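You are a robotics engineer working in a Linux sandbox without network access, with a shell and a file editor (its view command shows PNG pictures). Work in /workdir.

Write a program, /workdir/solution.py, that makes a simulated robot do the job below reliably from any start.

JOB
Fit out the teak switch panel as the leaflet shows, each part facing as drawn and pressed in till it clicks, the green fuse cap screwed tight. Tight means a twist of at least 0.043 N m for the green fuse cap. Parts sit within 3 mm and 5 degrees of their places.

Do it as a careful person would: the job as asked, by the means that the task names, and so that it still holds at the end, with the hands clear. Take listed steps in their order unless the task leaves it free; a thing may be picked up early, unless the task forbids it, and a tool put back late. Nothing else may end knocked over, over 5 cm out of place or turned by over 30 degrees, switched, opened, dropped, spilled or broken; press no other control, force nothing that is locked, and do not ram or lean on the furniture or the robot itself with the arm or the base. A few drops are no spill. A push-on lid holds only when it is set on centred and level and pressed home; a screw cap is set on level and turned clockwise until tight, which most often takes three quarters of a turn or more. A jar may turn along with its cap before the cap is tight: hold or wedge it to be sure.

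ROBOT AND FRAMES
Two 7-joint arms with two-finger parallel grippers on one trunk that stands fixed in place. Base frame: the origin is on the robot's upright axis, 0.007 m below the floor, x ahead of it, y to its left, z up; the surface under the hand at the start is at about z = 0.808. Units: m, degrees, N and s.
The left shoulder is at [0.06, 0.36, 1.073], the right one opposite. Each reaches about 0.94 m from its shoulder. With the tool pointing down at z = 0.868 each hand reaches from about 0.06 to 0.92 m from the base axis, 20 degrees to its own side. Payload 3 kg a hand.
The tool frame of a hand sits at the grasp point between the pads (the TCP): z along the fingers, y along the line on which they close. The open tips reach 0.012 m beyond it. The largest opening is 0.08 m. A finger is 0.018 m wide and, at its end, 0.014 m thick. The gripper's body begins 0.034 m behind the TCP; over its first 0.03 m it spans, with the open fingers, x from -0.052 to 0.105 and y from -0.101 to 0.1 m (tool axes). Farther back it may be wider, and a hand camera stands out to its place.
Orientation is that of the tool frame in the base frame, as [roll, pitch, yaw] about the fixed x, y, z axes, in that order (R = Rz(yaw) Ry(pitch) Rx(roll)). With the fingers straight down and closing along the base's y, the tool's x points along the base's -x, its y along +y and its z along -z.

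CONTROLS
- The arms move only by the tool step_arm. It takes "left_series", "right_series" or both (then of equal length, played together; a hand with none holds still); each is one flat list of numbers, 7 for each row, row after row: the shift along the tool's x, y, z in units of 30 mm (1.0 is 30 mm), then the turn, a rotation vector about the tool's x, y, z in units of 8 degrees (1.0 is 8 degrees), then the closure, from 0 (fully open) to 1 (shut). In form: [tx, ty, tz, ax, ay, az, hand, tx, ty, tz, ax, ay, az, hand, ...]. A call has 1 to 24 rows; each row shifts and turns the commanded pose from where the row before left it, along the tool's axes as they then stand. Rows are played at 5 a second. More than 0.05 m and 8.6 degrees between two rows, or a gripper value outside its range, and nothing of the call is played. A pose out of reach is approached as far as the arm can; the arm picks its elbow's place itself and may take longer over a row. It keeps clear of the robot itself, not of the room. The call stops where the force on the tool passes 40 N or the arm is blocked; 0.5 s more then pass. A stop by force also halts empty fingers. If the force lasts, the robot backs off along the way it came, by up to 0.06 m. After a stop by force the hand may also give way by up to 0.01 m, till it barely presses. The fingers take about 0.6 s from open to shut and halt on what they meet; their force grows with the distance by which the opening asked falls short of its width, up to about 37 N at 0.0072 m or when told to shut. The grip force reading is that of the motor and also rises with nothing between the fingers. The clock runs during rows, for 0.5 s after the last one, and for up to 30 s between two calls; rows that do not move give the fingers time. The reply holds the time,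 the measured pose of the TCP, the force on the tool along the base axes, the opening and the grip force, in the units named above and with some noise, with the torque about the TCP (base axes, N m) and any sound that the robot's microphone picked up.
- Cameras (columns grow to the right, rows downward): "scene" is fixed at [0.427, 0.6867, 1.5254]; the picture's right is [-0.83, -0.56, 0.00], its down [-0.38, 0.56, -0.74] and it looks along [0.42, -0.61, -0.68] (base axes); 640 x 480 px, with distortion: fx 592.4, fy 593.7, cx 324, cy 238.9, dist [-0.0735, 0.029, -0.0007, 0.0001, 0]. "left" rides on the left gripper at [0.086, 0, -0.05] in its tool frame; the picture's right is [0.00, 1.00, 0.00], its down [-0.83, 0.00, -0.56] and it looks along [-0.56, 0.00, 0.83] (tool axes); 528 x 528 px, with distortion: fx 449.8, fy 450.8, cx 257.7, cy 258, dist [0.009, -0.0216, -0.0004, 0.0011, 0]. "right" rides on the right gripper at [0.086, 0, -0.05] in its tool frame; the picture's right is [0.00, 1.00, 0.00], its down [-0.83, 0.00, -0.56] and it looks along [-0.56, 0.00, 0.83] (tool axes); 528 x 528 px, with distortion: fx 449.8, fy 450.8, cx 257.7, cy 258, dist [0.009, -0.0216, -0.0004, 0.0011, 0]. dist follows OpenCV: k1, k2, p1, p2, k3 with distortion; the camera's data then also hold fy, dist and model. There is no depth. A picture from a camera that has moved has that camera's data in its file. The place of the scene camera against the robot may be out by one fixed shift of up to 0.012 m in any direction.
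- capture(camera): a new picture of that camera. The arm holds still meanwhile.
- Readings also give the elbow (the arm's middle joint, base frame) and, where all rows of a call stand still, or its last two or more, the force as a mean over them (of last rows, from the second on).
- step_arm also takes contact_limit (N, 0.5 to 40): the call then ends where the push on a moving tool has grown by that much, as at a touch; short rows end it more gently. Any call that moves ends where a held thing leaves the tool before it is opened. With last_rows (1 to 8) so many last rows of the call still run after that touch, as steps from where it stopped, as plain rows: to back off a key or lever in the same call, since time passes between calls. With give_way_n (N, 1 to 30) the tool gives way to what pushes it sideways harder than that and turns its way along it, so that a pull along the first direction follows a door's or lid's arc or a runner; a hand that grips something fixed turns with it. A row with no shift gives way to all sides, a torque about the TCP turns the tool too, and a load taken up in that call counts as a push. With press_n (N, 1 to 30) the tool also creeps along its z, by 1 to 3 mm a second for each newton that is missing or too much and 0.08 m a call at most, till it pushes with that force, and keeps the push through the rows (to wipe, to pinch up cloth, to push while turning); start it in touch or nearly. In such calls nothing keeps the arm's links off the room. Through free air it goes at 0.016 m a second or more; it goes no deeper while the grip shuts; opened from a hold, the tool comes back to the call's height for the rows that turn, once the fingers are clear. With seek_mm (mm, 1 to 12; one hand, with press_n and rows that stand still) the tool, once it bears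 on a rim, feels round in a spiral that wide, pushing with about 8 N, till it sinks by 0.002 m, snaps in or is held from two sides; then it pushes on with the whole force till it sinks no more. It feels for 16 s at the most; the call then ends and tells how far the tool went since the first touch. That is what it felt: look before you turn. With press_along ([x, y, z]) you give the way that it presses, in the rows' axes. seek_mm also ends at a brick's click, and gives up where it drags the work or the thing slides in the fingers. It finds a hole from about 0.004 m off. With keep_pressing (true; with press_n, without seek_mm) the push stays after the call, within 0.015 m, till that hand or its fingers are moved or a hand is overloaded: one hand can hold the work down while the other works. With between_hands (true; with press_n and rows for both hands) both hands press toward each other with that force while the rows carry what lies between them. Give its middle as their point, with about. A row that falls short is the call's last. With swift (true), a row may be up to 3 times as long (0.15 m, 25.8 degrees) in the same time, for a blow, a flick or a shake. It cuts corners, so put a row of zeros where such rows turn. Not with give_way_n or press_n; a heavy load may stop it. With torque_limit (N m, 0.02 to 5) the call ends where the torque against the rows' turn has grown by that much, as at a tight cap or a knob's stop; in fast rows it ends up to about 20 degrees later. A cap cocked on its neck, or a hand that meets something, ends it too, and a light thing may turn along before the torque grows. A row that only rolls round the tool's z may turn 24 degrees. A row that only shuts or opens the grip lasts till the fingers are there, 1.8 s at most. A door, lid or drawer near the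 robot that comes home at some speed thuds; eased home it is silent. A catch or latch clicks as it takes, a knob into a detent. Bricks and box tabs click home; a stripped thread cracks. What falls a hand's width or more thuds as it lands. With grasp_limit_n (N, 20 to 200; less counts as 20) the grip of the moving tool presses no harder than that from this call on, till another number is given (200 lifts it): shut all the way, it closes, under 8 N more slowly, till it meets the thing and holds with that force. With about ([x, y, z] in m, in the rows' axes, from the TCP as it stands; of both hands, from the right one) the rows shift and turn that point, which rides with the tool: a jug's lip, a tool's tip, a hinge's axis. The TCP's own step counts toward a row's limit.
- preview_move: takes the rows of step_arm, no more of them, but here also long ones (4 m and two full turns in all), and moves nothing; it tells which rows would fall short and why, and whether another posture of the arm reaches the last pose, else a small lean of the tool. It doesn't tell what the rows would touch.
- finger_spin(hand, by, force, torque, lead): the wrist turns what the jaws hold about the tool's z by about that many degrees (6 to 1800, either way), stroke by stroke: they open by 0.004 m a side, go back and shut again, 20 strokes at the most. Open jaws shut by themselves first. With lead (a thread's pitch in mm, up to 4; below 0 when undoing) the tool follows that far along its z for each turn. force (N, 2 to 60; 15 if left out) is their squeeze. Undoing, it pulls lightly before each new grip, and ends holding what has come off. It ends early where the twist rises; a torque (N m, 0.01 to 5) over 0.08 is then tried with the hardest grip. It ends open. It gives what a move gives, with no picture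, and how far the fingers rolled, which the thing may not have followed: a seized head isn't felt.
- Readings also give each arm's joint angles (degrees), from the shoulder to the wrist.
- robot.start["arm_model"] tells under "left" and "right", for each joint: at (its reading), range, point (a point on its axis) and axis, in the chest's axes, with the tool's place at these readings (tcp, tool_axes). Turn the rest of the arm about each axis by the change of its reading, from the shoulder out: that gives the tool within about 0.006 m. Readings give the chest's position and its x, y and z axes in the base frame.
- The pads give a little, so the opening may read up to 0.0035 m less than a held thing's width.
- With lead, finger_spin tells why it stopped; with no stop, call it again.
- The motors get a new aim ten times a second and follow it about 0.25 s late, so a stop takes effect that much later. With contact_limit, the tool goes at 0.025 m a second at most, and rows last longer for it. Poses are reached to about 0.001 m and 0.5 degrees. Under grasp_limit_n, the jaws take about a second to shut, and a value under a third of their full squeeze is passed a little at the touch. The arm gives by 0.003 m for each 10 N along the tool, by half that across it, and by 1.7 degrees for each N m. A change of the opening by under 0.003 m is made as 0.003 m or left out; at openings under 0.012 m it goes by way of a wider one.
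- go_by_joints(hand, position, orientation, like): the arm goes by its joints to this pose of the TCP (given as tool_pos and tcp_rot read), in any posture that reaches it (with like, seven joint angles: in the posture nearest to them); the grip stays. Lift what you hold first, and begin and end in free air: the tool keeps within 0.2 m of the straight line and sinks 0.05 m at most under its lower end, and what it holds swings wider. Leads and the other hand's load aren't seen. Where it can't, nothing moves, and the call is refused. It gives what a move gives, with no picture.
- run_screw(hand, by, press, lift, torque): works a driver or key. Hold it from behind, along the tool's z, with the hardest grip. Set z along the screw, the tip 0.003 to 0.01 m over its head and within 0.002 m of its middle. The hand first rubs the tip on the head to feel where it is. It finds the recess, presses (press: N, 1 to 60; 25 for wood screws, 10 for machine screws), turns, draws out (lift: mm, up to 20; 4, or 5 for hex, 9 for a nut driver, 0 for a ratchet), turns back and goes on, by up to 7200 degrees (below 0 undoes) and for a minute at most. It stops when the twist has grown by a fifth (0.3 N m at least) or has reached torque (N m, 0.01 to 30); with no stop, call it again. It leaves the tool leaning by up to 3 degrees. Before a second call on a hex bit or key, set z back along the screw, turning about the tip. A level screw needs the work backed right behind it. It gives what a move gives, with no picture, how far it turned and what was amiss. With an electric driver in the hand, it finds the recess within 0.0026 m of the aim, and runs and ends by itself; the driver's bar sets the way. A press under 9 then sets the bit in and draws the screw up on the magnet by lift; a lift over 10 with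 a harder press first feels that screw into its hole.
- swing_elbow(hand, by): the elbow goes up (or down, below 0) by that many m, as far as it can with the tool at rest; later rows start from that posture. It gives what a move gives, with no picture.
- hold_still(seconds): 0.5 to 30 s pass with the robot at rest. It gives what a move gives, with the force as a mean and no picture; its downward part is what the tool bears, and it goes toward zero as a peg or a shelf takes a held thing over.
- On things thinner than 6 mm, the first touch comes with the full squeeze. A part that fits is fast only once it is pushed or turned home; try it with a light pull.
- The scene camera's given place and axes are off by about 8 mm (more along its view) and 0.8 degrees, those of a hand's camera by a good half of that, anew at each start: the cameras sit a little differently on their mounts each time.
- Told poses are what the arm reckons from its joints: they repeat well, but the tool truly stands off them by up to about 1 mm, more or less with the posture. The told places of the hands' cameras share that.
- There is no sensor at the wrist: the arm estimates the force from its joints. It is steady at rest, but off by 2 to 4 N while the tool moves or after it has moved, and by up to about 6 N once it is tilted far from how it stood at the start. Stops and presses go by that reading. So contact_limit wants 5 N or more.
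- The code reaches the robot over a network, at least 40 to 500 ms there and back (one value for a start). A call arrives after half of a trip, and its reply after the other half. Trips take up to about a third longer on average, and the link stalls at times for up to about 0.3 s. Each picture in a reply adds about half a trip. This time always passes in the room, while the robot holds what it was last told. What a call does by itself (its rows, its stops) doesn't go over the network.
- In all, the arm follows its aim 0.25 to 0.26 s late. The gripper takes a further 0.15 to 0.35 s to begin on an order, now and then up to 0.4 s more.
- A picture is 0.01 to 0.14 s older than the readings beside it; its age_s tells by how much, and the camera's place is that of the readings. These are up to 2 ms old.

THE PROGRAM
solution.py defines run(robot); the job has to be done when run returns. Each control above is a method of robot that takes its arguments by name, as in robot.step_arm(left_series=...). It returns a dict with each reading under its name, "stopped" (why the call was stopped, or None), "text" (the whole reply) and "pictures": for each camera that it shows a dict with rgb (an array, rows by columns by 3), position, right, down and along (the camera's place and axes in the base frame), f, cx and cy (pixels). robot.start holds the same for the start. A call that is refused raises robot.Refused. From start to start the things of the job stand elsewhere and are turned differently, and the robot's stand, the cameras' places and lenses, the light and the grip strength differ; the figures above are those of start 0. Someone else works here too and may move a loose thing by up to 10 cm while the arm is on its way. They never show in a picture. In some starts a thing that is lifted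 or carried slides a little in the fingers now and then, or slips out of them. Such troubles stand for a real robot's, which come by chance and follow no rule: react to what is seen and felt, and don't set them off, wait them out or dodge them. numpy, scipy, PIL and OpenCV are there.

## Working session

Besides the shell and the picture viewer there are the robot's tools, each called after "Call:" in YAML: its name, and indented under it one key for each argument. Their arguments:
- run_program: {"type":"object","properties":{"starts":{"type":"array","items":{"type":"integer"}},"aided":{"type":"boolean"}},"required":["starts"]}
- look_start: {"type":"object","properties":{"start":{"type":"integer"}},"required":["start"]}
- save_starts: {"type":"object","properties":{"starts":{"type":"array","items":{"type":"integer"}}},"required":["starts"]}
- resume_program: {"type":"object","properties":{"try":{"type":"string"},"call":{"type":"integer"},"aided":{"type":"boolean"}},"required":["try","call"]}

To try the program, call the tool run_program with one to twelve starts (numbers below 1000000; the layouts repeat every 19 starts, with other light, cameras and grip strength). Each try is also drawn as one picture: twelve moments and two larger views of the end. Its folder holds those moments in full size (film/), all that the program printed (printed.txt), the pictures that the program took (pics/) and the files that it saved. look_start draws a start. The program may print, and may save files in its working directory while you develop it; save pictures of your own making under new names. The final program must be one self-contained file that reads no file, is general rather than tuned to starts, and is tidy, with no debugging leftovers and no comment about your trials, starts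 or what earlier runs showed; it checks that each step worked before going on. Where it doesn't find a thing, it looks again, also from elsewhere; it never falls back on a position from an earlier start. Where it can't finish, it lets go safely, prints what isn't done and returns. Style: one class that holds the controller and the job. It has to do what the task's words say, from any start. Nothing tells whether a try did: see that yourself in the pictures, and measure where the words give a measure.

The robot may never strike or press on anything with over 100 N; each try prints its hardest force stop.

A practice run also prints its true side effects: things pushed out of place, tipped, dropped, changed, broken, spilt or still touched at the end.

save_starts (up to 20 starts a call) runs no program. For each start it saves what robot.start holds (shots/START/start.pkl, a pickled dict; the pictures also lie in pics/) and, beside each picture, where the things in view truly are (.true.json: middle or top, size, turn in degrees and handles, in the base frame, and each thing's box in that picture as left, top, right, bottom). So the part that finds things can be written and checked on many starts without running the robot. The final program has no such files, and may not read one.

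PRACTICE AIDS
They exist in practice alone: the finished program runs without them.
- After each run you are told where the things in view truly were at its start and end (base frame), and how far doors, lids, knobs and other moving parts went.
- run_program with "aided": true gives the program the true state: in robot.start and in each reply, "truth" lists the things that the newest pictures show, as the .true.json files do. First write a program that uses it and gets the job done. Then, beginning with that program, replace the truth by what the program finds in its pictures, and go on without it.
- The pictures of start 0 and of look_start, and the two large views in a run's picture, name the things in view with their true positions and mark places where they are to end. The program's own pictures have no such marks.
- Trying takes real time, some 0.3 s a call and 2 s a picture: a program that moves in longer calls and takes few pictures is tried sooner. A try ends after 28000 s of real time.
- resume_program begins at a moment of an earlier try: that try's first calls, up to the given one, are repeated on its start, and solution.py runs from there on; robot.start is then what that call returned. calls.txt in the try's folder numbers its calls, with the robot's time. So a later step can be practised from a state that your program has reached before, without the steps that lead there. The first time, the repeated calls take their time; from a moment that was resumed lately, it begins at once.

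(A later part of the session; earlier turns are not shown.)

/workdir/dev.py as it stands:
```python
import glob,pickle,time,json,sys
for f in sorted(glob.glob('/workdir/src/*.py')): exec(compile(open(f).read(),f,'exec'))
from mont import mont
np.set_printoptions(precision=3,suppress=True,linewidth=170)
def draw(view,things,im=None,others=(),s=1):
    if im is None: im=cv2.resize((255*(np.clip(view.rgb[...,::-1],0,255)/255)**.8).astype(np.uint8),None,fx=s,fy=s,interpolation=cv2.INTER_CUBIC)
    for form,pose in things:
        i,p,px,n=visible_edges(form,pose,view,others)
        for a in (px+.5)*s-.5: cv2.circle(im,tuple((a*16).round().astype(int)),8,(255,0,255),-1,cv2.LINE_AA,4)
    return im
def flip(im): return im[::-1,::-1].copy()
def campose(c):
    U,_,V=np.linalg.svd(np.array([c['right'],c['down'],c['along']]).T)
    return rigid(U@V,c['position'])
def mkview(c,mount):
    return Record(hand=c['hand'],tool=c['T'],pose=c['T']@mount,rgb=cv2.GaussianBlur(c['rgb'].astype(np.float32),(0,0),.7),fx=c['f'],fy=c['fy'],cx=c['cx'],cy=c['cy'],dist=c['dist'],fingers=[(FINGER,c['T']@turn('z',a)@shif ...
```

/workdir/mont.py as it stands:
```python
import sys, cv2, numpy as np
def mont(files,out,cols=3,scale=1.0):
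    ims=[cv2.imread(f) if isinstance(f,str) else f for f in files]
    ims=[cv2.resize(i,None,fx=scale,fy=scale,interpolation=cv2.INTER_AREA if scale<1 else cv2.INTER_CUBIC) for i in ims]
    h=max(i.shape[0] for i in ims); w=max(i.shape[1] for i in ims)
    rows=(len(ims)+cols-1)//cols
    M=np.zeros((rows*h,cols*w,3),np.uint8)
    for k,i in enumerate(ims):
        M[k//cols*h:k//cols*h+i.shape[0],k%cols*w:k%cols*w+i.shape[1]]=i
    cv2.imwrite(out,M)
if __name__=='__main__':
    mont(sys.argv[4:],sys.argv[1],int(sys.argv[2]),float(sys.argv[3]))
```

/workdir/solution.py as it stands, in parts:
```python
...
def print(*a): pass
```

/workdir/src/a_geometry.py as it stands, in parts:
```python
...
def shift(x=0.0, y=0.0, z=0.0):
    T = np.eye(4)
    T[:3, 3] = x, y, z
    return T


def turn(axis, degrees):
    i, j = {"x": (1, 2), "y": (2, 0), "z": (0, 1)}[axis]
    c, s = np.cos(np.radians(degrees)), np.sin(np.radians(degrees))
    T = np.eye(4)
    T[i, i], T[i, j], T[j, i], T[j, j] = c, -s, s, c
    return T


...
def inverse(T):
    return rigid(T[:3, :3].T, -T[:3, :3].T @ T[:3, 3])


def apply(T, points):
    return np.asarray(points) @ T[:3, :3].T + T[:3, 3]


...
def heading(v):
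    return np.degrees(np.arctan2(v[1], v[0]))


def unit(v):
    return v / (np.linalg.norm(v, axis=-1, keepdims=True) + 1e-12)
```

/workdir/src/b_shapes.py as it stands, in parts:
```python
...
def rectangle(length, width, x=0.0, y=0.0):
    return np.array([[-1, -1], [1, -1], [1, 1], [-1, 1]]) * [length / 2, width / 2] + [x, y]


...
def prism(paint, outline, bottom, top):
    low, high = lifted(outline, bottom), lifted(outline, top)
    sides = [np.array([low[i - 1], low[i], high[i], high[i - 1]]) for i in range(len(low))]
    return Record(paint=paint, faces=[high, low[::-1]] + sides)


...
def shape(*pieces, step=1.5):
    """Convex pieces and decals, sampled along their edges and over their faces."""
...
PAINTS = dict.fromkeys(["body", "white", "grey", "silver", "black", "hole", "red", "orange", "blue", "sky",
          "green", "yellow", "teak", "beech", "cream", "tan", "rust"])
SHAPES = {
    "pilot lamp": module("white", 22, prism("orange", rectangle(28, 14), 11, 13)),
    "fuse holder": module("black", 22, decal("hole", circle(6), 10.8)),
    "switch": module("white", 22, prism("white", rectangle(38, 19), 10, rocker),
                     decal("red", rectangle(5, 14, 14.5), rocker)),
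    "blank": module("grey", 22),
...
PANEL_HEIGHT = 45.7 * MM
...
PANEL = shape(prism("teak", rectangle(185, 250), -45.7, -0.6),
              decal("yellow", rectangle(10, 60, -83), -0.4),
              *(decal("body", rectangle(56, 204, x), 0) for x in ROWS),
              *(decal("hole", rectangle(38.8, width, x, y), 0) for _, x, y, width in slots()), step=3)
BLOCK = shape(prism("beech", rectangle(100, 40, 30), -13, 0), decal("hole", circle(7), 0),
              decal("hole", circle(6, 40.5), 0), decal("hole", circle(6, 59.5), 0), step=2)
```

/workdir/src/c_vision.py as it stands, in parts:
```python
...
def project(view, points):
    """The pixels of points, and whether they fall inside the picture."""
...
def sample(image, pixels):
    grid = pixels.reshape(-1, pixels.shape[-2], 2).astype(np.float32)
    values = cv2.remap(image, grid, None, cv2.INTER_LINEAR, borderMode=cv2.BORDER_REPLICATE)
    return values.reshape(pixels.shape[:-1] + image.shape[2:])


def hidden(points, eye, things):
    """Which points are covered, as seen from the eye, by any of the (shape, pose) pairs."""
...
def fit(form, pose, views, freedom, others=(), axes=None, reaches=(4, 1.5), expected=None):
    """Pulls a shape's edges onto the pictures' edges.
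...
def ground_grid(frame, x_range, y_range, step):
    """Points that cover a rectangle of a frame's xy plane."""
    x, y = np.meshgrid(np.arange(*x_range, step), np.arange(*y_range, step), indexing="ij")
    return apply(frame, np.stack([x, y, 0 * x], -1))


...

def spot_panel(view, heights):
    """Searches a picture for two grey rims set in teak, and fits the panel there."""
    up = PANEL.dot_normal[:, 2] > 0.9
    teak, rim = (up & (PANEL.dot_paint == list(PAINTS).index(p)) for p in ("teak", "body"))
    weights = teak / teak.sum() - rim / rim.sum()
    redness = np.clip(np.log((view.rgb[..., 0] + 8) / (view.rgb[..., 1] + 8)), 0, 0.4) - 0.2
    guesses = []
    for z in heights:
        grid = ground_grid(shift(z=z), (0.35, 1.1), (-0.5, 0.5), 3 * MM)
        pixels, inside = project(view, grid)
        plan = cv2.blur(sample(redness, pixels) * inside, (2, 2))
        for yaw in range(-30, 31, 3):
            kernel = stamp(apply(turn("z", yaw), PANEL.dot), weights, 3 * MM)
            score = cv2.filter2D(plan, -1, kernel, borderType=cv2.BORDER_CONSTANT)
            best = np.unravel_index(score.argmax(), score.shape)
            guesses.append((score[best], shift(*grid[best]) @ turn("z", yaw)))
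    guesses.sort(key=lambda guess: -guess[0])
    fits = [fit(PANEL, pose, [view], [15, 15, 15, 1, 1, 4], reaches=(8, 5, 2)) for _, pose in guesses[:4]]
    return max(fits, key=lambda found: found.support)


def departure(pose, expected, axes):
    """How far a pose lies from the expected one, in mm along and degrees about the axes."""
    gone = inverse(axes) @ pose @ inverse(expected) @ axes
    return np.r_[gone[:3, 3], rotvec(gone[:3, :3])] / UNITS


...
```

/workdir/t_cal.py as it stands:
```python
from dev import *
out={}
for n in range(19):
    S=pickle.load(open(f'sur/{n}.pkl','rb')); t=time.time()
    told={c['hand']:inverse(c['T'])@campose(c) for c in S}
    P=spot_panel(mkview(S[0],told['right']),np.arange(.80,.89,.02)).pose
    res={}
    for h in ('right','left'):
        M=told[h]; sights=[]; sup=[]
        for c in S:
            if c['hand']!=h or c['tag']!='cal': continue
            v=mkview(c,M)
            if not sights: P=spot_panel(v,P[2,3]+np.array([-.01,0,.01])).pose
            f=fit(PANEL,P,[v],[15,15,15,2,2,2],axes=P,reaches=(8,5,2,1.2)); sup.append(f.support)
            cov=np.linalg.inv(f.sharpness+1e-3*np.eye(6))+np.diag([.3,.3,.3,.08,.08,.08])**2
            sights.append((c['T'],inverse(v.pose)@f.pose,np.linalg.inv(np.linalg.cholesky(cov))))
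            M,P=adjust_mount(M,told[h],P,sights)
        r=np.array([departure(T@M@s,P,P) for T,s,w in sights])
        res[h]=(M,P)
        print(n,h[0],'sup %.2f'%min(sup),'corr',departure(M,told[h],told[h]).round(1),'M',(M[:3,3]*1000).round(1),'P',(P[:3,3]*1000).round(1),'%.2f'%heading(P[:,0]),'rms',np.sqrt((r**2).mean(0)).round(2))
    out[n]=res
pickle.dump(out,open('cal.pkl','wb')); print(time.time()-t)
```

```bash
cd /workdir && python - <<'E'
s=open('/workdir/src/c_vision.py').read()
s=s.replace("def spot_panel(view, heights):","def spot_panel(view, heights, yaws):").replace("for yaw in range(-30, 31, 3):","for yaw in yaws:")
s=s.replace("""    fits = [fit(PANEL, pose, [view], [15, 15, 15, 1, 1, 4], reaches=(8, 5, 2)) for _, pose in guesses[:4]]
""","""    fits = [fit(PANEL, pose, [view], [15, 15, 15, 1.5, 1.5, 4], axes=pose, reaches=(6, 4, 2, 1.2))
            for _, pose in guesses[:4]]
""")
open('/workdir/src/c_vision.py','w').write(s)
s=open('/workdir/t_cal.py').read()
s=s.replace("np.arange(.80,.89,.02))","np.arange(.80,.89,.02),range(-30,31,3))")
s=s.replace("""            if not sights: P=spot_panel(v,P[2,3]+np.array([-.01,0,.01])).pose
            f=fit(PANEL,P,[v],[15,15,15,2,2,2],axes=P,reaches=(8,5,2,1.2)); sup.append(f.support)
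""","""            f=spot_panel(v,P[2,3]+np.arange(-3,4)*.006,heading(P[:,0])+np.array([-1.5,0,1.5])); sup.append(f.support)
""")
s=s.replace("'corr',departure(M,told[h],told[h]).round(1),","").replace("print(n,h[0]","print(n,h[0]").replace("'rms',np.sqrt((r**2).mean(0)).round(2))","'rms %.2f'%np.sqrt((r[:,:3]**2).mean()),end=' | ' if h=='right' else '\\n')")
open('/workdir/t_cal.py','w').write(s)
E
python t_cal.py
```

```text
0 r sup 0.80 M [ 88.5   1.1 -48.6] P [747.3  35.  852.2] -0.17 rms 0.12 | 0 l sup 0.76 M [ 83.2   1.4 -51.9] P [747.4  34.9 852.6] -0.13 rms 0.10
1 r sup 0.77 M [ 81.   -0.  -44.9] P [707.9  21.2 845.3] 2.24 rms 0.08 | 1 l sup 0.77 M [ 74.5  -3.1 -41.2] P [707.1  19.7 846.3] 2.09 rms 0.16
2 r sup 0.76 M [ 81.3   2.6 -44.8] P [703.6 -31.2 850.3] -3.59 rms 0.12 | 2 l sup 0.74 M [ 81.3   4.5 -51.8] P [704.3 -30.8 851.1] -3.33 rms 0.13
3 r sup 0.81 M [ 82.9  -1.7 -46.2] P [744.1 -50.8 853.1] -0.79 rms 0.12 | 3 l sup 0.79 M [ 85.8  -2.7 -53.4] P [744.4 -50.2 851.9] -0.61 rms 0.14
4 r sup 0.79 M [ 85.   -2.6 -47.1] P [716.2 -58.4 838.9] -5.89 rms 0.14 | 4 l sup 0.77 M [ 76.3  -0.2 -42.5] P [715.6 -57.7 838.5] -5.75 rms 0.06
5 r sup 0.77 M [ 92.6   2.2 -53. ] P [749.5   9.7 848.2] -0.53 rms 0.11 | 5 l sup 0.79 M [ 88.9  -2.5 -54.2] P [749.7   9.3 848.4] -0.61 rms 0.08
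6 r sup 0.77 M [ 91.6  -3.6 -53.2] P [744.  -57.5 845.9] -0.11 rms 0.11 | 6 l sup 0.77 M [ 86.3   1.6 -50.1] P [744.3 -57.5 846.2] -0.04 rms 0.13
7 r sup 0.78 M [ 88.5  -7.8 -61.2] P [713.9 -88.6 852.7] -6.15 rms 0.11 | 7 l sup 0.81 M [ 83.9  -0.6 -42.9] P [713.8 -88.2 853. ] -6.13 rms 0.13
8 r sup 0.80 M [ 89.2  -3.5 -55.6] P [746.9  91.7 840.6] 4.83 rms 0.12 | 8 l sup 0.78 M [ 83.3   2.5 -49.6] P [746.8  91.3 840.5] 4.79 rms 0.18
9 r sup 0.76 M [ 87.   -3.9 -57.4] P [732.   55.8 852.1] 2.76 rms 0.20 | 9 l sup 0.78 M [ 85.2  -2.6 -51.9] P [732.2  56.1 852.9] 2.97 rms 0.20
10 r sup 0.66 M [ 89.4  -0.8 -50.4] P [750.8   8.8 850.8] -3.18 rms 5.33 | 10 l sup 0.80 M [ 85.2  -0.7 -49.8] P [749.6   9.9 852.5] -2.99 rms 0.10
11 r sup 0.77 M [ 90.  -1. -58.] P [741.6 -50.  847.1] -1.19 rms 0.12 | 11 l sup 0.80 M [ 93.3  -0.6 -53.8] P [741.7 -50.4 846.4] -1.31 rms 0.13
12 r sup 0.80 M [ 90.4   1.2 -59.2] P [718.1 -62.5 848.8] -4.91 rms 0.10 | 12 l sup 0.76 M [ 85.5   3.6 -52.1] P [718.5 -63.2 849.4] -5.07 rms 0.05
13 r sup 0.77 M [ 91.    3.4 -54.2] P [ 716.4 -103.2  847.9] -6.26 rms 0.16 | 13 l sup 0.79 M [ 86.5  -2.9 -51. ] P [ 715.9 -104.1  847.3] -6.45 rms 0.14
14 r sup 0.80 M [ 88.4  -2.1 -55.9] P [717.7 -57.3 854.1] -4.49 rms 0.08 | 14 l sup 0.79 M [ 85.8   1.3 -60.3] P [717.5 -56.6 854.5] -4.58 rms 0.08
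15 r sup 0.79 M [ 81.1  -2.1 -46.5] P [709.9 -18.4 838.9] -1.63 rms 0.10 | 15 l sup 0.76 M [ 80.   -5.9 -47.7] P [709.9 -18.  838.5] -1.55 rms 0.10
16 r sup 0.73 M [ 83.3   5.7 -55.5] P [713.8 -19.9 844.6] -0.75 rms 0.17 | 16 l sup 0.72 M [ 81.7  -6.8 -48.9] P [714.  -19.3 844.9] -0.74 rms 0.09
17 r sup 0.76 M [ 96.3   5.5 -56.1] P [708.6  47.5 853.7] -5.72 rms 0.08 | 17 l sup 0.78 M [ 83.6   5.1 -51.2] P [708.7  48.2 854.5] -5.63 rms 0.12
18 r sup 0.77 M [ 82.    1.5 -46.5] P [739.1   0.6 846.6] -0.58 rms 0.11 | 18 l sup 0.80 M [ 86.6   1.9 -57.4] P [739.1   0.9 846.2] -0.62 rms 0.10
2.461199998855591
```

```bash
cd /workdir && python - <<'E'
s=open('/workdir/t_cal.py').read()
s=s.replace("""; sup.append(f.support)
""","""
            f=max(f,fit(PANEL,P,[v],[15,15,15,1.5,1.5,4],axes=P,reaches=(4,2,1.2)),key=lambda f:f.support); sup.append(f.support)
""")
open('/workdir/t_cal.py','w').write(s)
E
python t_cal.py | grep "^10"
cat >> dev.py <<'E'
NAMES={'pilot lamp module':'pilot lamp','fuse holder module':'fuse holder','white switch module':'switch','fan regulator module':'regulator','red main switch module':'main switch','grey blank module':'blank','socket module':'socket','blue bell push module':'bell push','blue cover frame':'cover frame','green fuse cap':'fuse cap','black regulator knob':'knob','yellow socket guard':'socket guard'}
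def truepose(t):
    n=NAMES[t['name']]
    return n,shift(*t['centre'])@turn('z',t['yaw']+90)@turn('x',-t.get('tilt',0))@shift(*-SHAPES[n].middle)
def load(n):
    S=pickle.load(open(f'/workdir/sur/{n}.pkl','rb')); cal=pickle.load(open('/workdir/cal.pkl','rb'))[n]
    V=[mkview(c,cal[c['hand']][0]) for c in S]
    tr={(t['name'],tuple(t['centre'])):t for c in S for t in c['truth'] or []}
    return V,cal,list(tr.values())
E
python - <<'E'
from dev import *
for n in range(19):
    V,cal,tr=load(n)
    print(n,len(tr),[(t['name'][:8],t['centre'],t['size'],t['yaw'],t.get('tilt')) for t in tr if 'module' not in t['name'] and 'frame' not in t['name']] if n<4 else [(t['name'][:8],t['centre'],t['yaw'],t.get('tilt')) for t in tr if 'module' not in t['name'] and 'frame' not in t['name']], sorted(set(t.get('tilt',0) for t in tr if 'module' in t['name'])))
print([t for t in tr if 'frame' in t['name']][0])
E
```

```text
10 r sup 0.79 M [ 89.4  -0.2 -52.4] P [750.    9.7 852.9] -3.03 rms 0.18 | 10 l sup 0.80 M [ 85.2  -0.7 -49.8] P [749.6   9.9 852.5] -2.99 rms 0.10
0 16 [('green fu', [0.975, -0.286, 0.816], [0.018, 0.018, 0.024], -110.0, 91)] [0, 85]
1 16 [('green fu', [0.676, -0.153, 0.808], [0.018, 0.018, 0.024], -72.0, 91)] [0, 85]
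2 18 [('green fu', [0.857, -0.286, 0.813], [0.018, 0.018, 0.024], -172.0, 91), ('black re', [0.762, 0.325, 0.812], [0.026, 0.026, 0.016], -4.0, 0), ('teak swi', [0.71, -0.031, 0.827], [0.25, 0.198, 0.046], -93.0, 0)] [0, 79, 85]
3 16 [('green fu', [0.826, -0.311, 0.815], [0.018, 0.018, 0.024], -125.0, 91)] [0, 79, 85, 90]
4 17 [('green fu', [0.815, -0.339, 0.801], 178.0, 91), ('black re', [0.873, 0.265, 0.8], -175.0, 0)] [0, 85, 90]
5 16 [('green fu', [0.818, -0.176, 0.812], 113.0, 91)] [0, 85]
6 16 [('green fu', [0.88, -0.405, 0.809], -77.0, 91)] [0, 81, 85, 90]
7 16 [('green fu', [0.6, -0.35, 0.816], 175.0, 91)] [0, 85, 90]
8 16 [('green fu', [0.708, -0.222, 0.804], -29.0, 91)] [0, 85]
9 16 [('green fu', [0.68, -0.331, 0.815], -162.0, 91)] [0, 85]
10 17 [('green fu', [0.649, -0.347, 0.816], 162.0, 91), ('black re', [0.728, 0.348, 0.815], 69.0, 0)] [0, 85]
11 16 [('green fu', [0.832, -0.366, 0.81], 30.0, 91)] [0, 79, 85]
12 17 [('green fu', [0.829, -0.32, 0.812], -34.0, 91), ('black re', [0.797, 0.283, 0.811], -22.0, 0)] [0, 85]
13 16 [('green fu', [0.769, -0.377, 0.811], -23.0, 91)] [0, 81, 85]
14 16 [('green fu', [0.793, -0.219, 0.818], 64.0, 91)] [0, 85]
15 16 [('green fu', [0.807, -0.366, 0.802], -27.0, 91)] [0, 79, 85]
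16 16 [('green fu', [0.904, -0.348, 0.808], 128.0, 91)] [0, 85, 90]
17 16 [('green fu', [0.633, -0.315, 0.817], 180.0, 91)] [0, 81, 85]
18 16 [('green fu', [0.906, -0.323, 0.81], -95.0, 91)] [0, 85]
{'name': 'blue cover frame', 'centre': [0.908, 0.278, 0.806], 'size': [0.208, 0.06, 0.01], 'yaw': 0.0, 'tilt': 0, 'foot_top_z': [0.801, 0.811]}
```

```bash
cd /workdir && cat > t_fit.py <<'E'
from dev import *
R={}; stats={}
for n in range(19):
    V,cal,tr=load(n); R[n]=[]
    things=[truepose(t) for t in tr if t['name'] in NAMES]
    P=cal['right'][1]
    for k,(name,pose) in enumerate(things):
        others=[(SHAPES[a],b) for j,(a,b) in enumerate(things) if j!=k]+[(PANEL,P)]
        h='left' if pose[1,3]>P[1,3] else 'right'
        vs=[v for v in V[1:] if v.hand==h]
        f=fit(SHAPES[name],pose,vs,[2,2,2,2,2,2],others,reaches=(2,1))
        d=departure(f.pose,pose,shift(*apply(pose,SHAPES[name].middle)))
        stats.setdefault((name,pose[2,2]>.9),[]).append(np.r_[d,f.support,f.seen])
        R[n].append((name,f.pose))
for k,s in sorted(stats.items()):
    s=np.array(s); print('%-22s'%str(k),len(s),s.mean(0)[:6].round(1),s.std(0)[:6].round(1),'sup %.2f..%.2f'%(s[:,6].min(),s[:,6].max()),int(s[:,7].min()))
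pickle.dump(R,open('refined.pkl','wb'))
E
time python t_fit.py
```

```text
('bell push', np.False_) 16 [-0.2  0.   0.1  0.1 -0.1 -0.2] [0.6 0.5 0.7 0.5 0.4 0.4] sup 0.22..0.73 653
('bell push', np.True_) 3 [ 0.2 -0.2  0.3 -0.   0.1  0.2] [0.5 0.3 0.6 0.3 0.3 0.2] sup 0.63..0.67 696
('blank', np.False_)   18 [-0.  -0.1 -0.1 -0.1  0.  -0. ] [0.7 0.8 0.6 0.3 0.4 0.4] sup 0.19..0.72 484
('blank', np.True_)    1 [ 0.2 -0.7  1.1 -2.6 -0.2 -0.3] [0. 0. 0. 0. 0. 0.] sup 0.55..0.55 924
('cover frame', np.True_) 38 [ 0.  -0.1 -0.   0.2  0.   0.1] [0.5 0.8 0.6 0.2 0.1 0.3] sup 0.60..0.73 2757
('fuse cap', np.False_) 19 [ 0.1 -0.4  0.  -0.1  0.   0.4] [1.  0.6 0.7 0.6 1.3 1.3] sup 0.23..0.40 665
('fuse holder', np.False_) 15 [ 0.   0.  -0.1  0.1  0.   0.1] [0.5 0.7 0.6 0.8 0.7 0.4] sup 0.54..0.75 716
('fuse holder', np.True_) 4 [-0.3 -0.1  0.1 -0.3 -0.1 -0.1] [0.3 0.2 0.4 0.3 0.2 0.3] sup 0.57..0.68 745
('knob', np.True_)     4 [ 0.4  0.2  0.2 -0.5  1.3 -0.2] [0.3 0.4 0.6 1.2 1.3 0.1] sup 0.63..0.71 543
('main switch', np.True_) 19 [-0.  -0.1  0.2  0.1 -0.2 -0.1] [0.5 0.6 0.3 0.3 0.4 0.3] sup 0.48..0.65 1327
('pilot lamp', np.False_) 16 [-0.  -0.1  0.3  0.1 -0.2  0.1] [0.6 0.5 0.6 0.4 0.5 0.3] sup 0.57..0.72 598
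('pilot lamp', np.True_) 3 [-0.5 -0.1 -0.4  0.1  0.1 -0.1] [0.2 0.1 0.4 0.2 0.1 0.1] sup 0.63..0.70 945
('regulator', np.True_) 19 [ 0.  -0.1 -0.1 -0.2 -0.2  0. ] [0.4 0.6 0.4 0.2 0.3 0.3] sup 0.61..0.76 1072
('socket', np.True_)   19 [ 0.  -0.   0.2  0.3 -0.2 -0. ] [0.5 0.6 0.5 0.4 0.2 0.4] sup 0.57..0.83 808
('switch', np.False_)  102 [ 0.1 -0.   0.1 -0.1 -0.1 -0. ] [0.6 0.7 0.7 0.6 0.7 0.6] sup 0.22..0.73 341
('switch', np.True_)   12 [ 0.   0.1  0.3 -0.1 -0.1 -0.1] [0.6 0.3 0.3 0.3 0.2 0.5] sup 0.53..0.71 706
real	0m12.475s
user	0m12.519s
sys	0m0.136s
```

```bash
cd /workdir && cat >> dev.py <<'E'
def crop(v,things,c,half=60,s=3,text='',others=()):
    px,ins=project(v,np.array(c)[None]); u,w=px[0].round().astype(int)
    im=draw(v,things,s=s,others=others); im=cv2.copyMakeBorder(im,*[half*s]*4,cv2.BORDER_CONSTANT)
    im=flip(im[w*s:(w+2*half)*s,u*s:(u+2*half)*s])
    cv2.putText(im,text,(3,14),0,.5,(0,255,255),1); return im
def sees(v,c,m=45):
    px,ins=project(v,np.array(c)[None]); return ins[0] and (px[0]>m).all() and px[0,0]<528-m and px[0,1]<380
E
python - <<'E'
from dev import *
I=[]
for n in (3,4,6):
    V,cal,tr=load(n)
    for t in tr:
        if t['name'] in NAMES and (t.get('tilt') not in (0,85)):
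            name,pose=truepose(t)
            vs=[v for v in V[1:] if sees(v,t['centre'])][:2]
            for v in vs: I.append(crop(v,[(SHAPES[name],pose)],t['centre'],50,3,f"{n} {name} {t['tilt']} {t['yaw']}"))
mont(I,'v/a.png',6)
E
```

```text
(no output)
```

View /workdir/v/a.png

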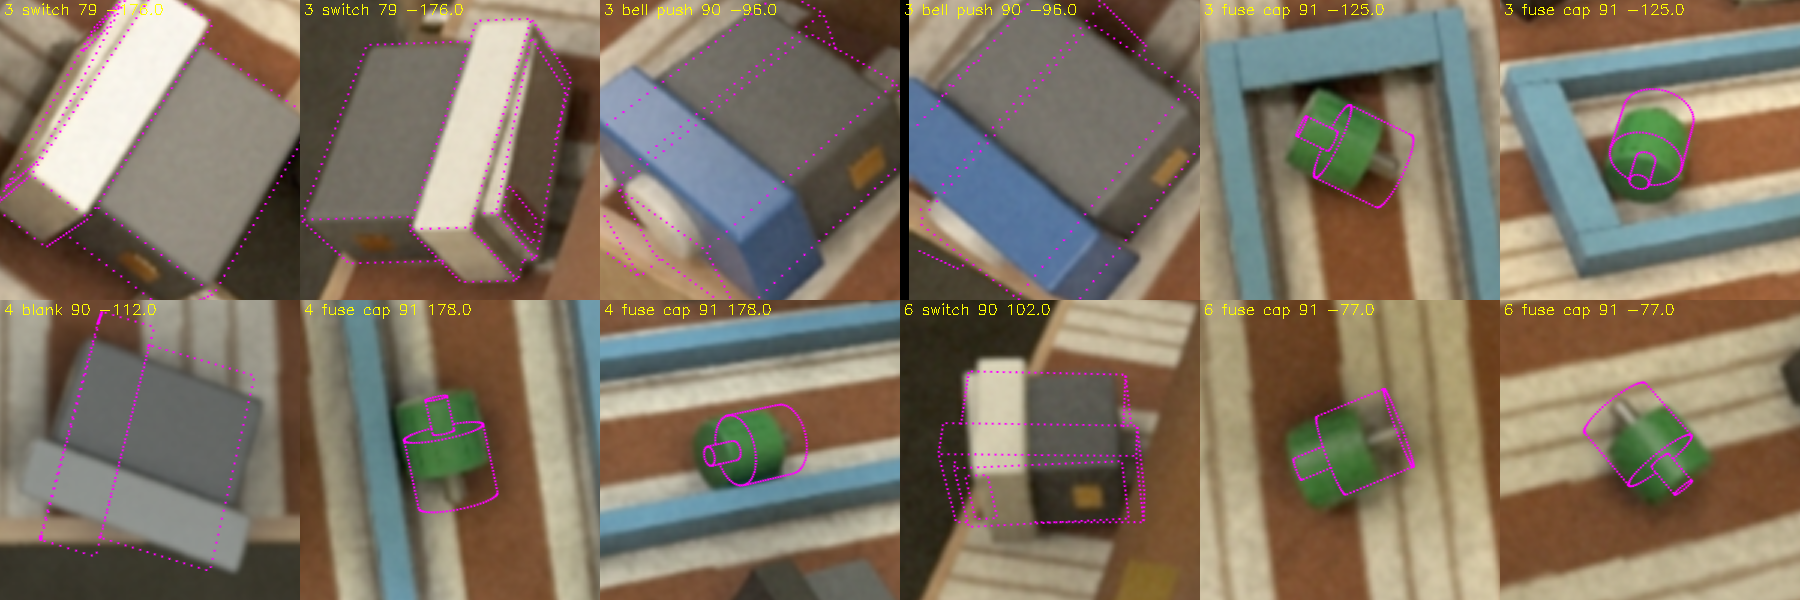

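```bash
cd /workdir && python - <<'E'
s=open('t_fit.py').read()
s=s.replace("        f=fit(SHAPES[name],pose,vs,[2,2,2,2,2,2],others,reaches=(2,1))\n","""        if abs(pose[2,2])<.03:
            C=shift(*apply(pose,SHAPES[name].middle))
            pose=max((C@turn('z',a)@inverse(C)@pose for a in (0,90,180,270)),key=lambda p:fit(SHAPES[name],p,vs,[2,2,2,2,2,2],others,reaches=(2,1)).support)
        f=fit(SHAPES[name],pose,vs,[2,2,2,2,2,2],others,reaches=(2,1))
""").replace("print('%-22s'","0 and print('%-22s'")
open('t_fit.py','w').write(s+"print(min(np.array(s)[:,6].min() for s in stats.values()))\n")
E
python t_fit.py
cat > t_col.py <<'E'
from dev import *
R=pickle.load(open('refined.pkl','rb')); D={}; W=[]
names=list(PAINTS)
for n in range(19):
    V,cal,tr=load(n); P=cal['right'][1]
    things=[(SHAPES[a],b) for a,b in R[n]]+[(PANEL,P)]
    for v in V[1:]:
        g=ground_grid(P@shift(z=-PANEL_HEIGHT),(-.125,.12),(-.37,.37),.005).reshape(-1,3)
        px,ins=project(v,g); ins&=~hidden(g+[0,0,.001],v.pose[:3,3],things+v.fingers)
        col=sample(v.rgb,px[ins]); lum=col.mean(1)
        if len(col)<200: continue
        lo,hi=np.percentile(lum,[70,92]); white=col[(lum>lo)&(lum<hi)].mean(0); W.append(np.r_[n,v.hand=='left',white])
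        feat=lambda c:np.log((c+4)/(white+4))
        D.setdefault('cloth',[]).append(feat(col[::20]))
        for form,pose in things:
            p=apply(pose,form.dot); nr=form.dot_normal@pose[:3,:3].T
            px,ins=project(v,p); ins&=(unit(v.pose[:3,3]-p)*nr).sum(1)>.3
            i=np.flatnonzero(ins)[::1 if form is not PANEL else 10]; i=i[~hidden(p[i],v.pose[:3,3],things+v.fingers)]
            if len(i)==0: continue
            c=feat(sample(v.rgb,px[i]))
            for k in set(form.dot_paint[i]):
                for up in (0,1):
                    m=(form.dot_paint[i]==k)&((nr[i,2]>.7)==up)
                    D.setdefault(names[k]+('^' if up else ''),[]).append(c[m])
D={k:np.vstack(v) for k,v in D.items()}
pickle.dump(D,open('col.pkl','wb')); W=np.array(W)
print(np.percentile(W[:,2:],[0,5,50,95,100],axis=0)); print(W[:20,2:].mean(1).round())
I=[]
for k,c in sorted(D.items()):
    if len(c)<10: continue
    f=np.c_[c.mean(1),c[:,0]-c[:,1],c[:,2]-c[:,1]]
    print('%-8s'%k,len(c),np.median(f,0).round(2),((np.percentile(f,90,axis=0)-np.percentile(f,10,axis=0))/2.56).round(2))
    im=np.zeros((150,450,3),np.uint8)
    for j,(a,b,ra,rb) in enumerate(((0,1,(-3,.6),(-.8,1.6)),(0,2,(-3,.6),(-1.4,1)),(2,1,(-1.4,1),(-.8,1.6)))):
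        H=np.histogram2d(f[:,a],f[:,b],150,[ra,rb])[0][::-1]; im[:,j*150:j*150+150]=(255*(H/H.max())**.35)[...,None]
        im[:,j*150]=(0,255,0); im[::5,j*150+int(-rb[0]/(rb[1]-rb[0])*150)]=(0,0,255); im[int(ra[1]/(ra[1]-ra[0])*150),j*150:j*150+150:5]=(0,0,255)
    im[0]=(0,255,0); cv2.putText(im,k,(70,140),0,.5,(0,255,255),1); I.append(im)
mont(I,'v/a.png',4)
E
python t_col.py
```

```text
0.2940796526508326
[[108.588 101.933  80.39 ]
 [144.522 135.243 107.773]
 [184.939 171.416 143.803]
 [218.419 207.753 187.137]
 [241.099 230.266 222.898]]
[187. 160. 164. 176. 154. 162. 167. 183. 160. 180. 162. 155. 157. 183. 172. 164. 163. 171. 159. 166.]
black    5333 [-1.52  0.05 -0.04] [0.31 0.09 0.09]
black^   6552 [-1.01 -0.04  0.04] [0.19 0.02 0.07]
blue     3146 [-1.05 -0.23  0.39] [0.24 0.13 0.14]
blue^    4339 [-0.55 -0.42  0.53] [0.14 0.11 0.07]
body     49402 [-1.31  0.02 -0.03] [0.29 0.09 0.1 ]
body^    66113 [-0.63 -0.06  0.09] [0.24 0.02 0.04]
cloth    23183 [-0.38  0.06 -0.06] [0.46 0.18 0.14]
green    8713 [-1.2  -0.48 -0.47] [0.37 0.27 0.17]
green^   5499 [-0.82 -0.7  -0.54] [0.2  0.15 0.14]
grey     7057 [-0.77 -0.02  0.03] [0.19 0.04 0.05]
grey^    6227 [-0.24 -0.06  0.07] [0.26 0.02 0.07]
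hole^    13604 [-2.23  0.03 -0.11] [0.65 0.21 0.21]
orange   1245 [-0.97  0.51 -0.5 ] [0.4  0.17 0.42]
orange^  881 [-0.55  0.46 -0.55] [0.21 0.13 0.46]
red      10213 [-1.15  0.9  -0.13] [0.34 0.29 0.09]
red^     17091 [-0.72  1.02 -0.16] [0.16 0.13 0.1 ]
silver   5992 [-0.55 -0.01  0.01] [0.24 0.02 0.04]
silver^  18747 [ 0.02 -0.06  0.08] [0.1  0.01 0.02]
sky      11466 [-0.95 -0.27  0.22] [0.5  0.14 0.11]
sky^     21695 [-0.28 -0.44  0.29] [0.18 0.18 0.11]
teak     1743 [-1.4   0.33 -0.32] [0.26 0.08 0.12]
teak^    16723 [-1.04  0.2  -0.16] [0.65 0.15 0.16]
white    28179 [-0.37  0.01 -0.02] [0.28 0.04 0.06]
white^   53014 [ 0.25 -0.05  0.06] [0.1  0.02 0.04]
yellow^  499 [-0.51  0.2  -0.78] [0.37 0.11 0.29]
```

View /workdir/v/a.png

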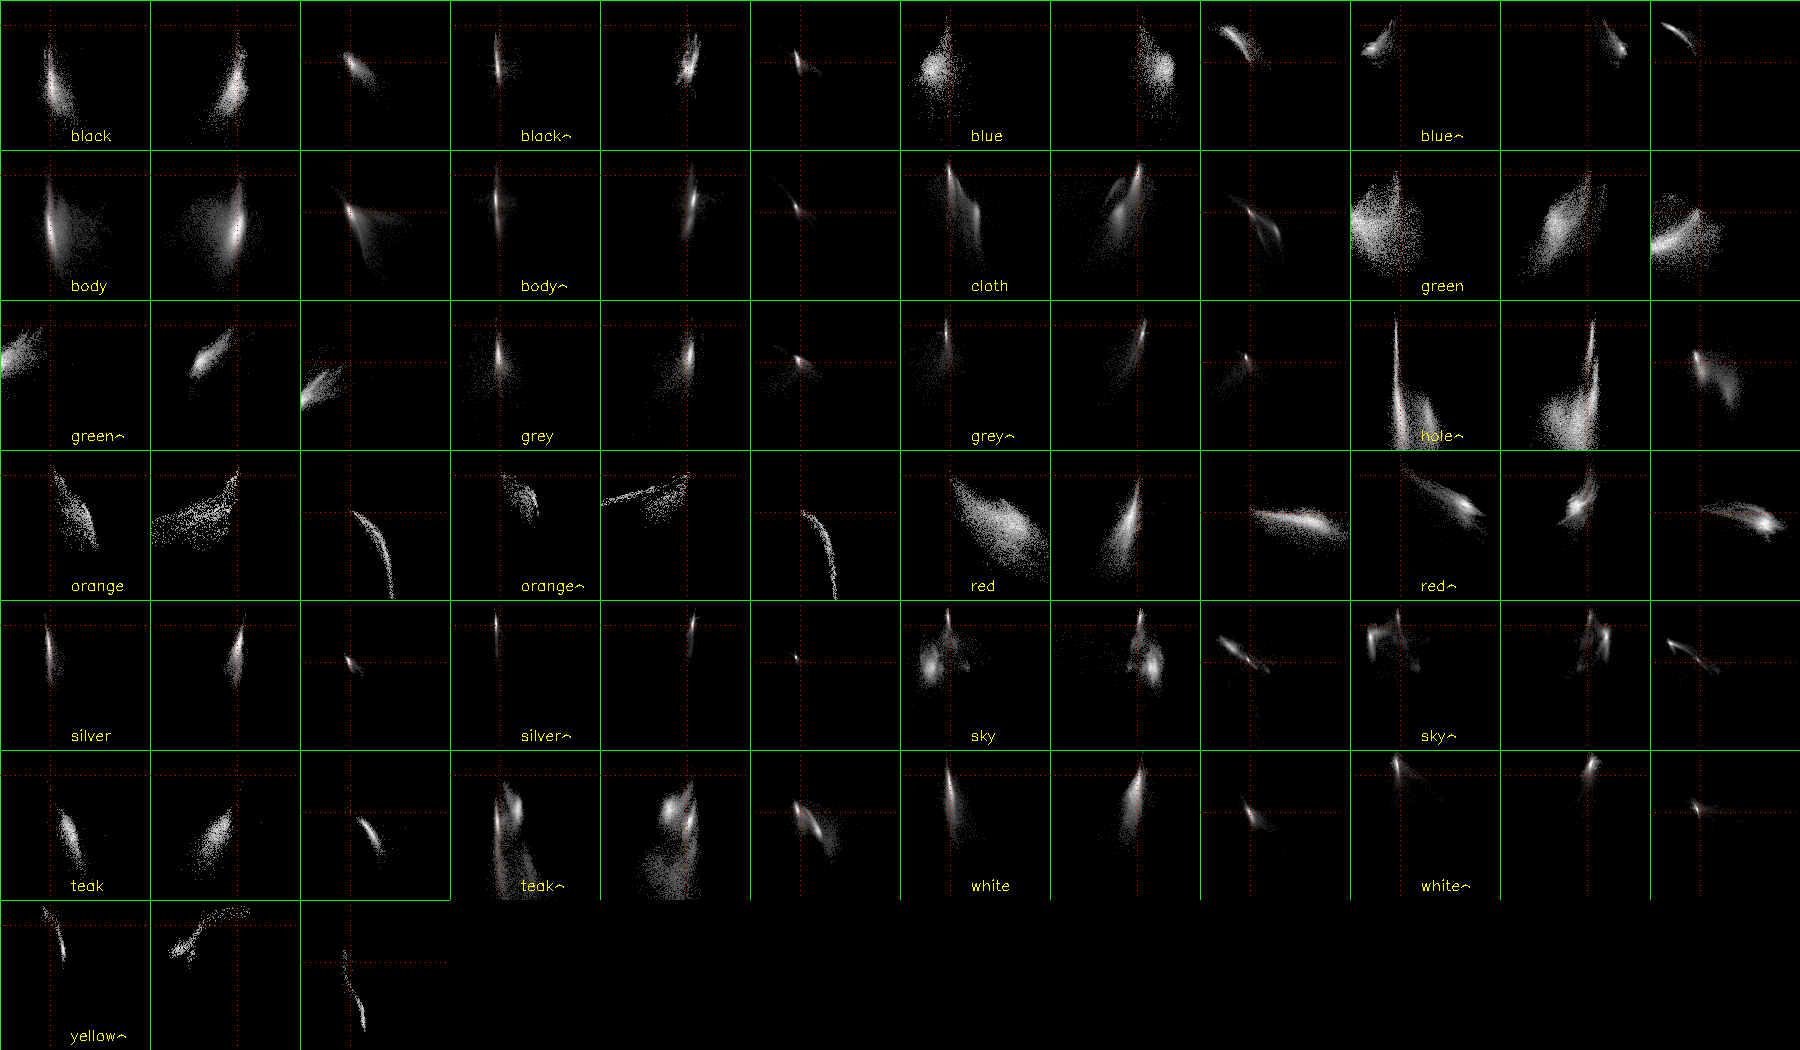

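```bash
cd /workdir && cat >> dev.py <<'E'
def ortho(V,P,z,xr=(-.22,.36),yr=(-.5,.5),step=.0016):
    g=ground_grid(P@shift(z=z),xr,yr,step); st=[]
    for v in V:
        px,ins=project(v,g); ins&=~((px[...,1]>370)&(abs(px[...,0]-264)>130))
        c=sample(v.rgb,px); c[~ins]=np.nan; st.append(c)
    import warnings; warnings.simplefilter('ignore')
    im=np.nan_to_num(np.nanmedian(st,0))[...,::-1].astype(np.uint8)
    for x in np.arange(-.2,.36,.1): im[int((x-xr[0])/step),::4]=(0,255,0)
    for y in np.arange(-.4,.41,.1): im[::4,int((y-yr[0])/step)]=(0,255,0)
    return flip(im)
E
python - <<'E'
from dev import *
I=[]
for n in (0,1,2,4,7,8,9,13,15,16,17,18):
    V,cal,tr=load(n); im=ortho(V,cal['right'][1],-PANEL_HEIGHT); cv2.putText(im,str(n),(5,25),0,.8,(0,255,255),2); I.append(im)
mont(I,'v/a.png',3)
E
```

```text
(no output)
```

View /workdir/v/a.png

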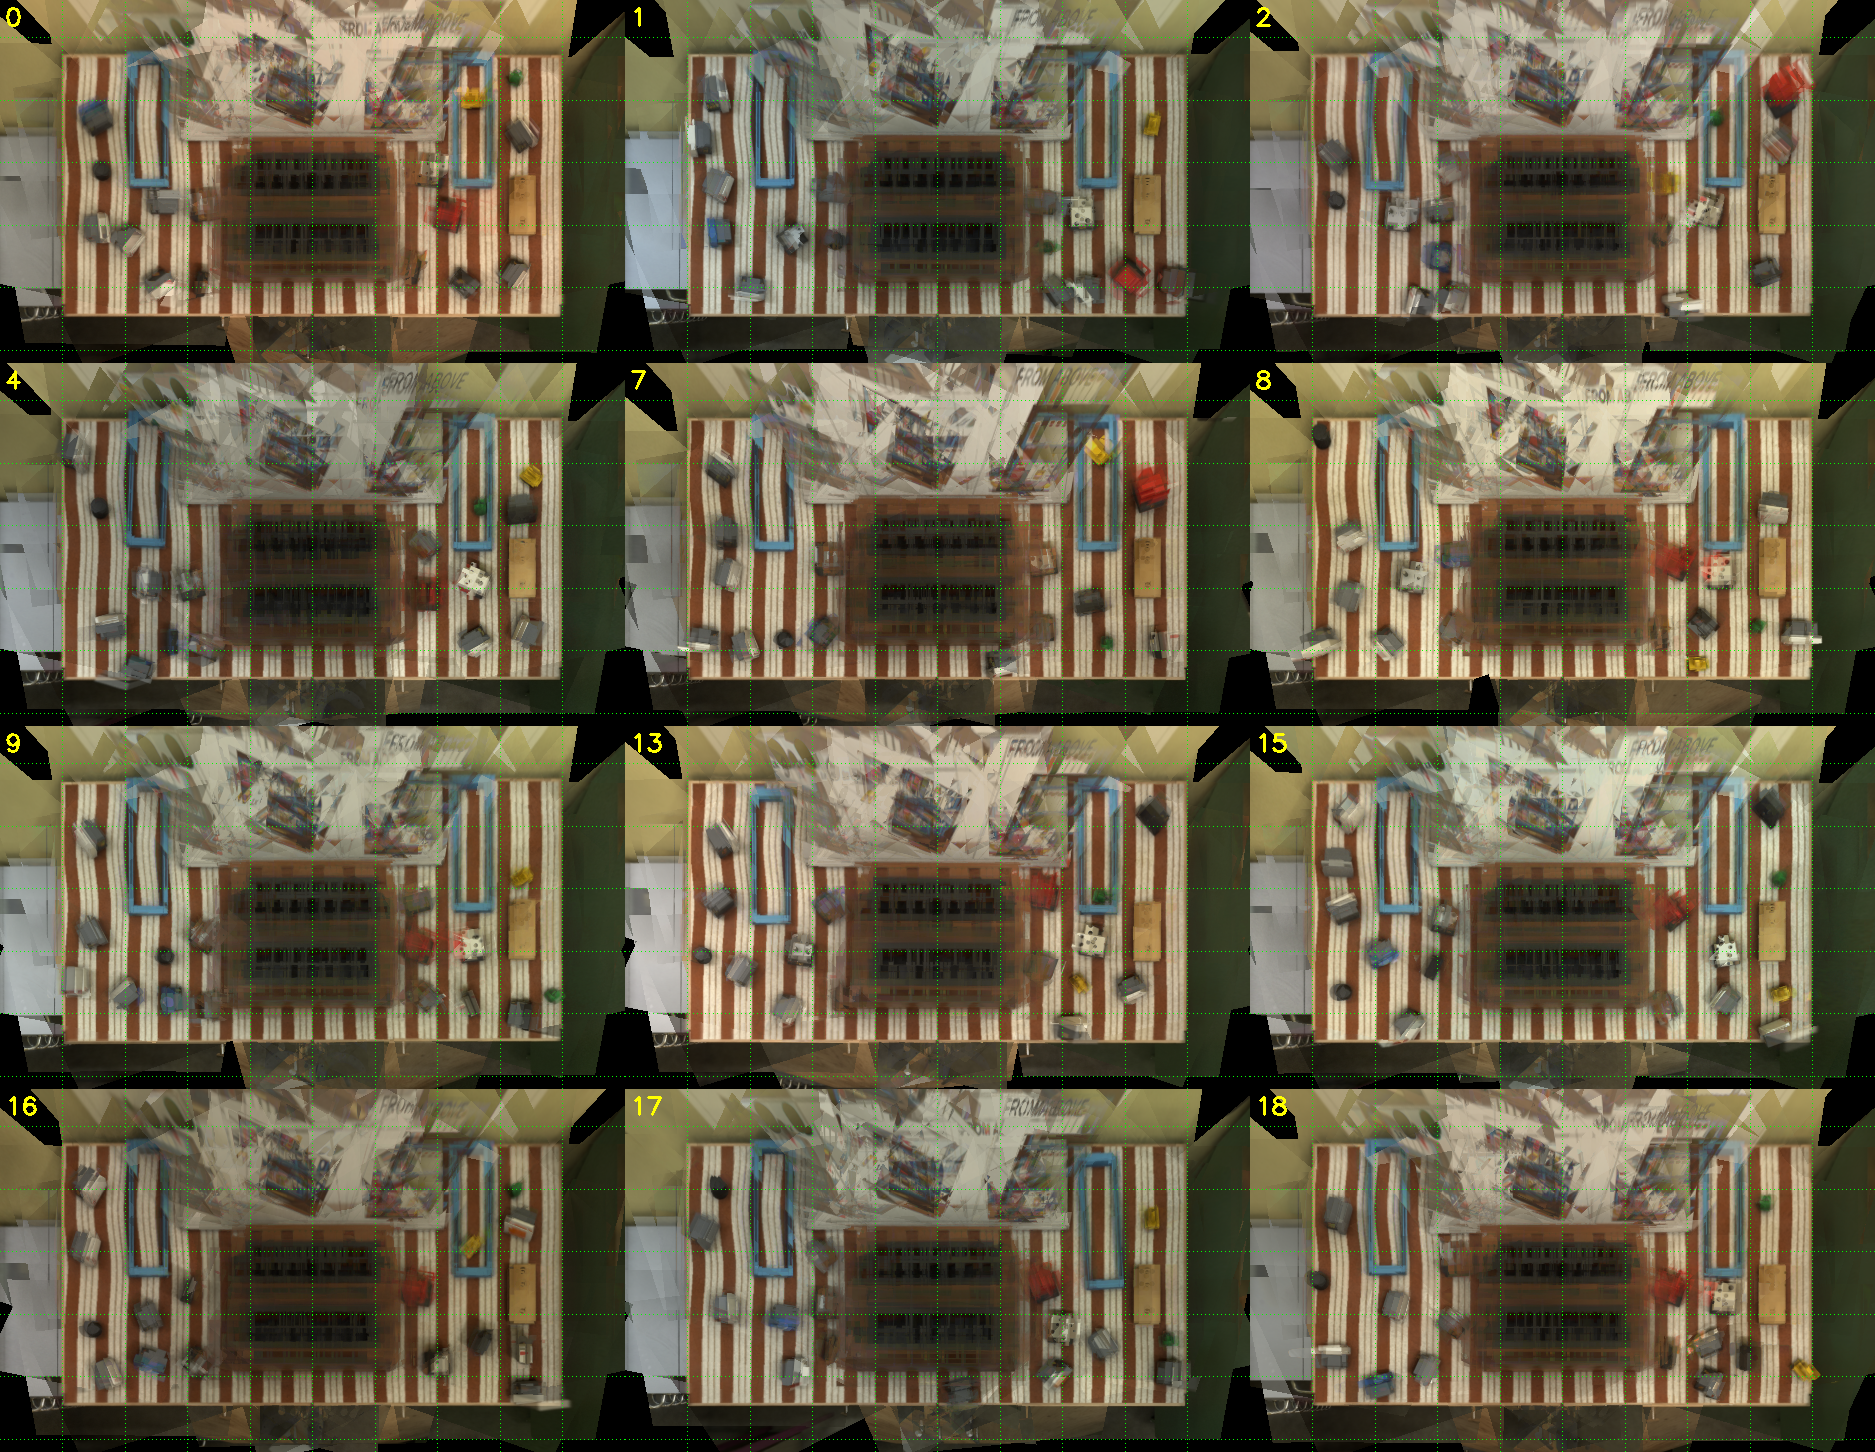

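```bash
cd /workdir && cat > t_furn.py <<'E'
from dev import *
LEAF=shape(prism("white",rectangle(297,420,148.5),-1,0),step=6)
TAB=shape(prism("beech",rectangle(420,800),-20,0),step=8)
I=[]
for n in (12,2,8,15):
    V,cal,tr=load(n); P=cal['right'][1]
    L=P@shift(.137,0,-PANEL_HEIGHT)@turn('y',-70)
    f=fit(LEAF,L,V[1:],[10,10,3,1,3,2],[(PANEL,P)],reaches=(10,6,3,2))
    T=P@shift(.063,0,-PANEL_HEIGHT-.002)
    g=fit(TAB,T,V[1:],[10,10,2,0,0,2],[(PANEL,P),(LEAF,f.pose)],reaches=(6,3,2))
    B=P@shift(-.002,-.335,-PANEL_HEIGHT+.013)
    b=fit(BLOCK,B,V[1:11],[10,10,2,0,0,2],[(PANEL,P),(LEAF,f.pose)],reaches=(6,3,2))
    print(n,departure(f.pose,L,P@shift(.137,0,-PANEL_HEIGHT)).round(1),round(f.support,2),departure(g.pose,T,T).round(1),round(g.support,2),departure(b.pose,B,B).round(1),round(b.support,2))
    if n==12:
        for i in (0,6,7,8,9,10):
            I.append(flip(draw(V[i],[(LEAF,f.pose),(TAB,g.pose),(BLOCK,b.pose)])))
mont(I,'v/a.png',3)
E
python t_furn.py
```

```text
12 [-5.2 -0.3  5.7 -0.  -0.1 -0.1] 0.68 [ 0.8 -0.2  0.9  0.  -0.  -0.1] 0.53 [ 1.8  0.1  1.1  0.  -0.  -0.2] 0.48
2 [-4.2  0.7  5.1 -0.   0.3  0.2] 0.63 [ 1.   0.6  1.7  0.  -0.   0.1] 0.48 [-0.2  0.3  0.9 -0.   0.  -0.1] 0.42
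8 [-5.2 -0.4  4.9 -0.  -0.1  0. ] 0.79 [ 0.4 -0.4  0.5 -0.  -0.   0. ] 0.56 [-0.8 -0.   0.8  0.   0.  -0.1] 0.5
15 [-5.   0.3  4.7  0.1  0.4  0. ] 0.74 [ 0.6  0.1  0.6  0.  -0.   0. ] 0.6 [ 5.   0.   0.4 -0.  -0.  -0.1] 0.64
```

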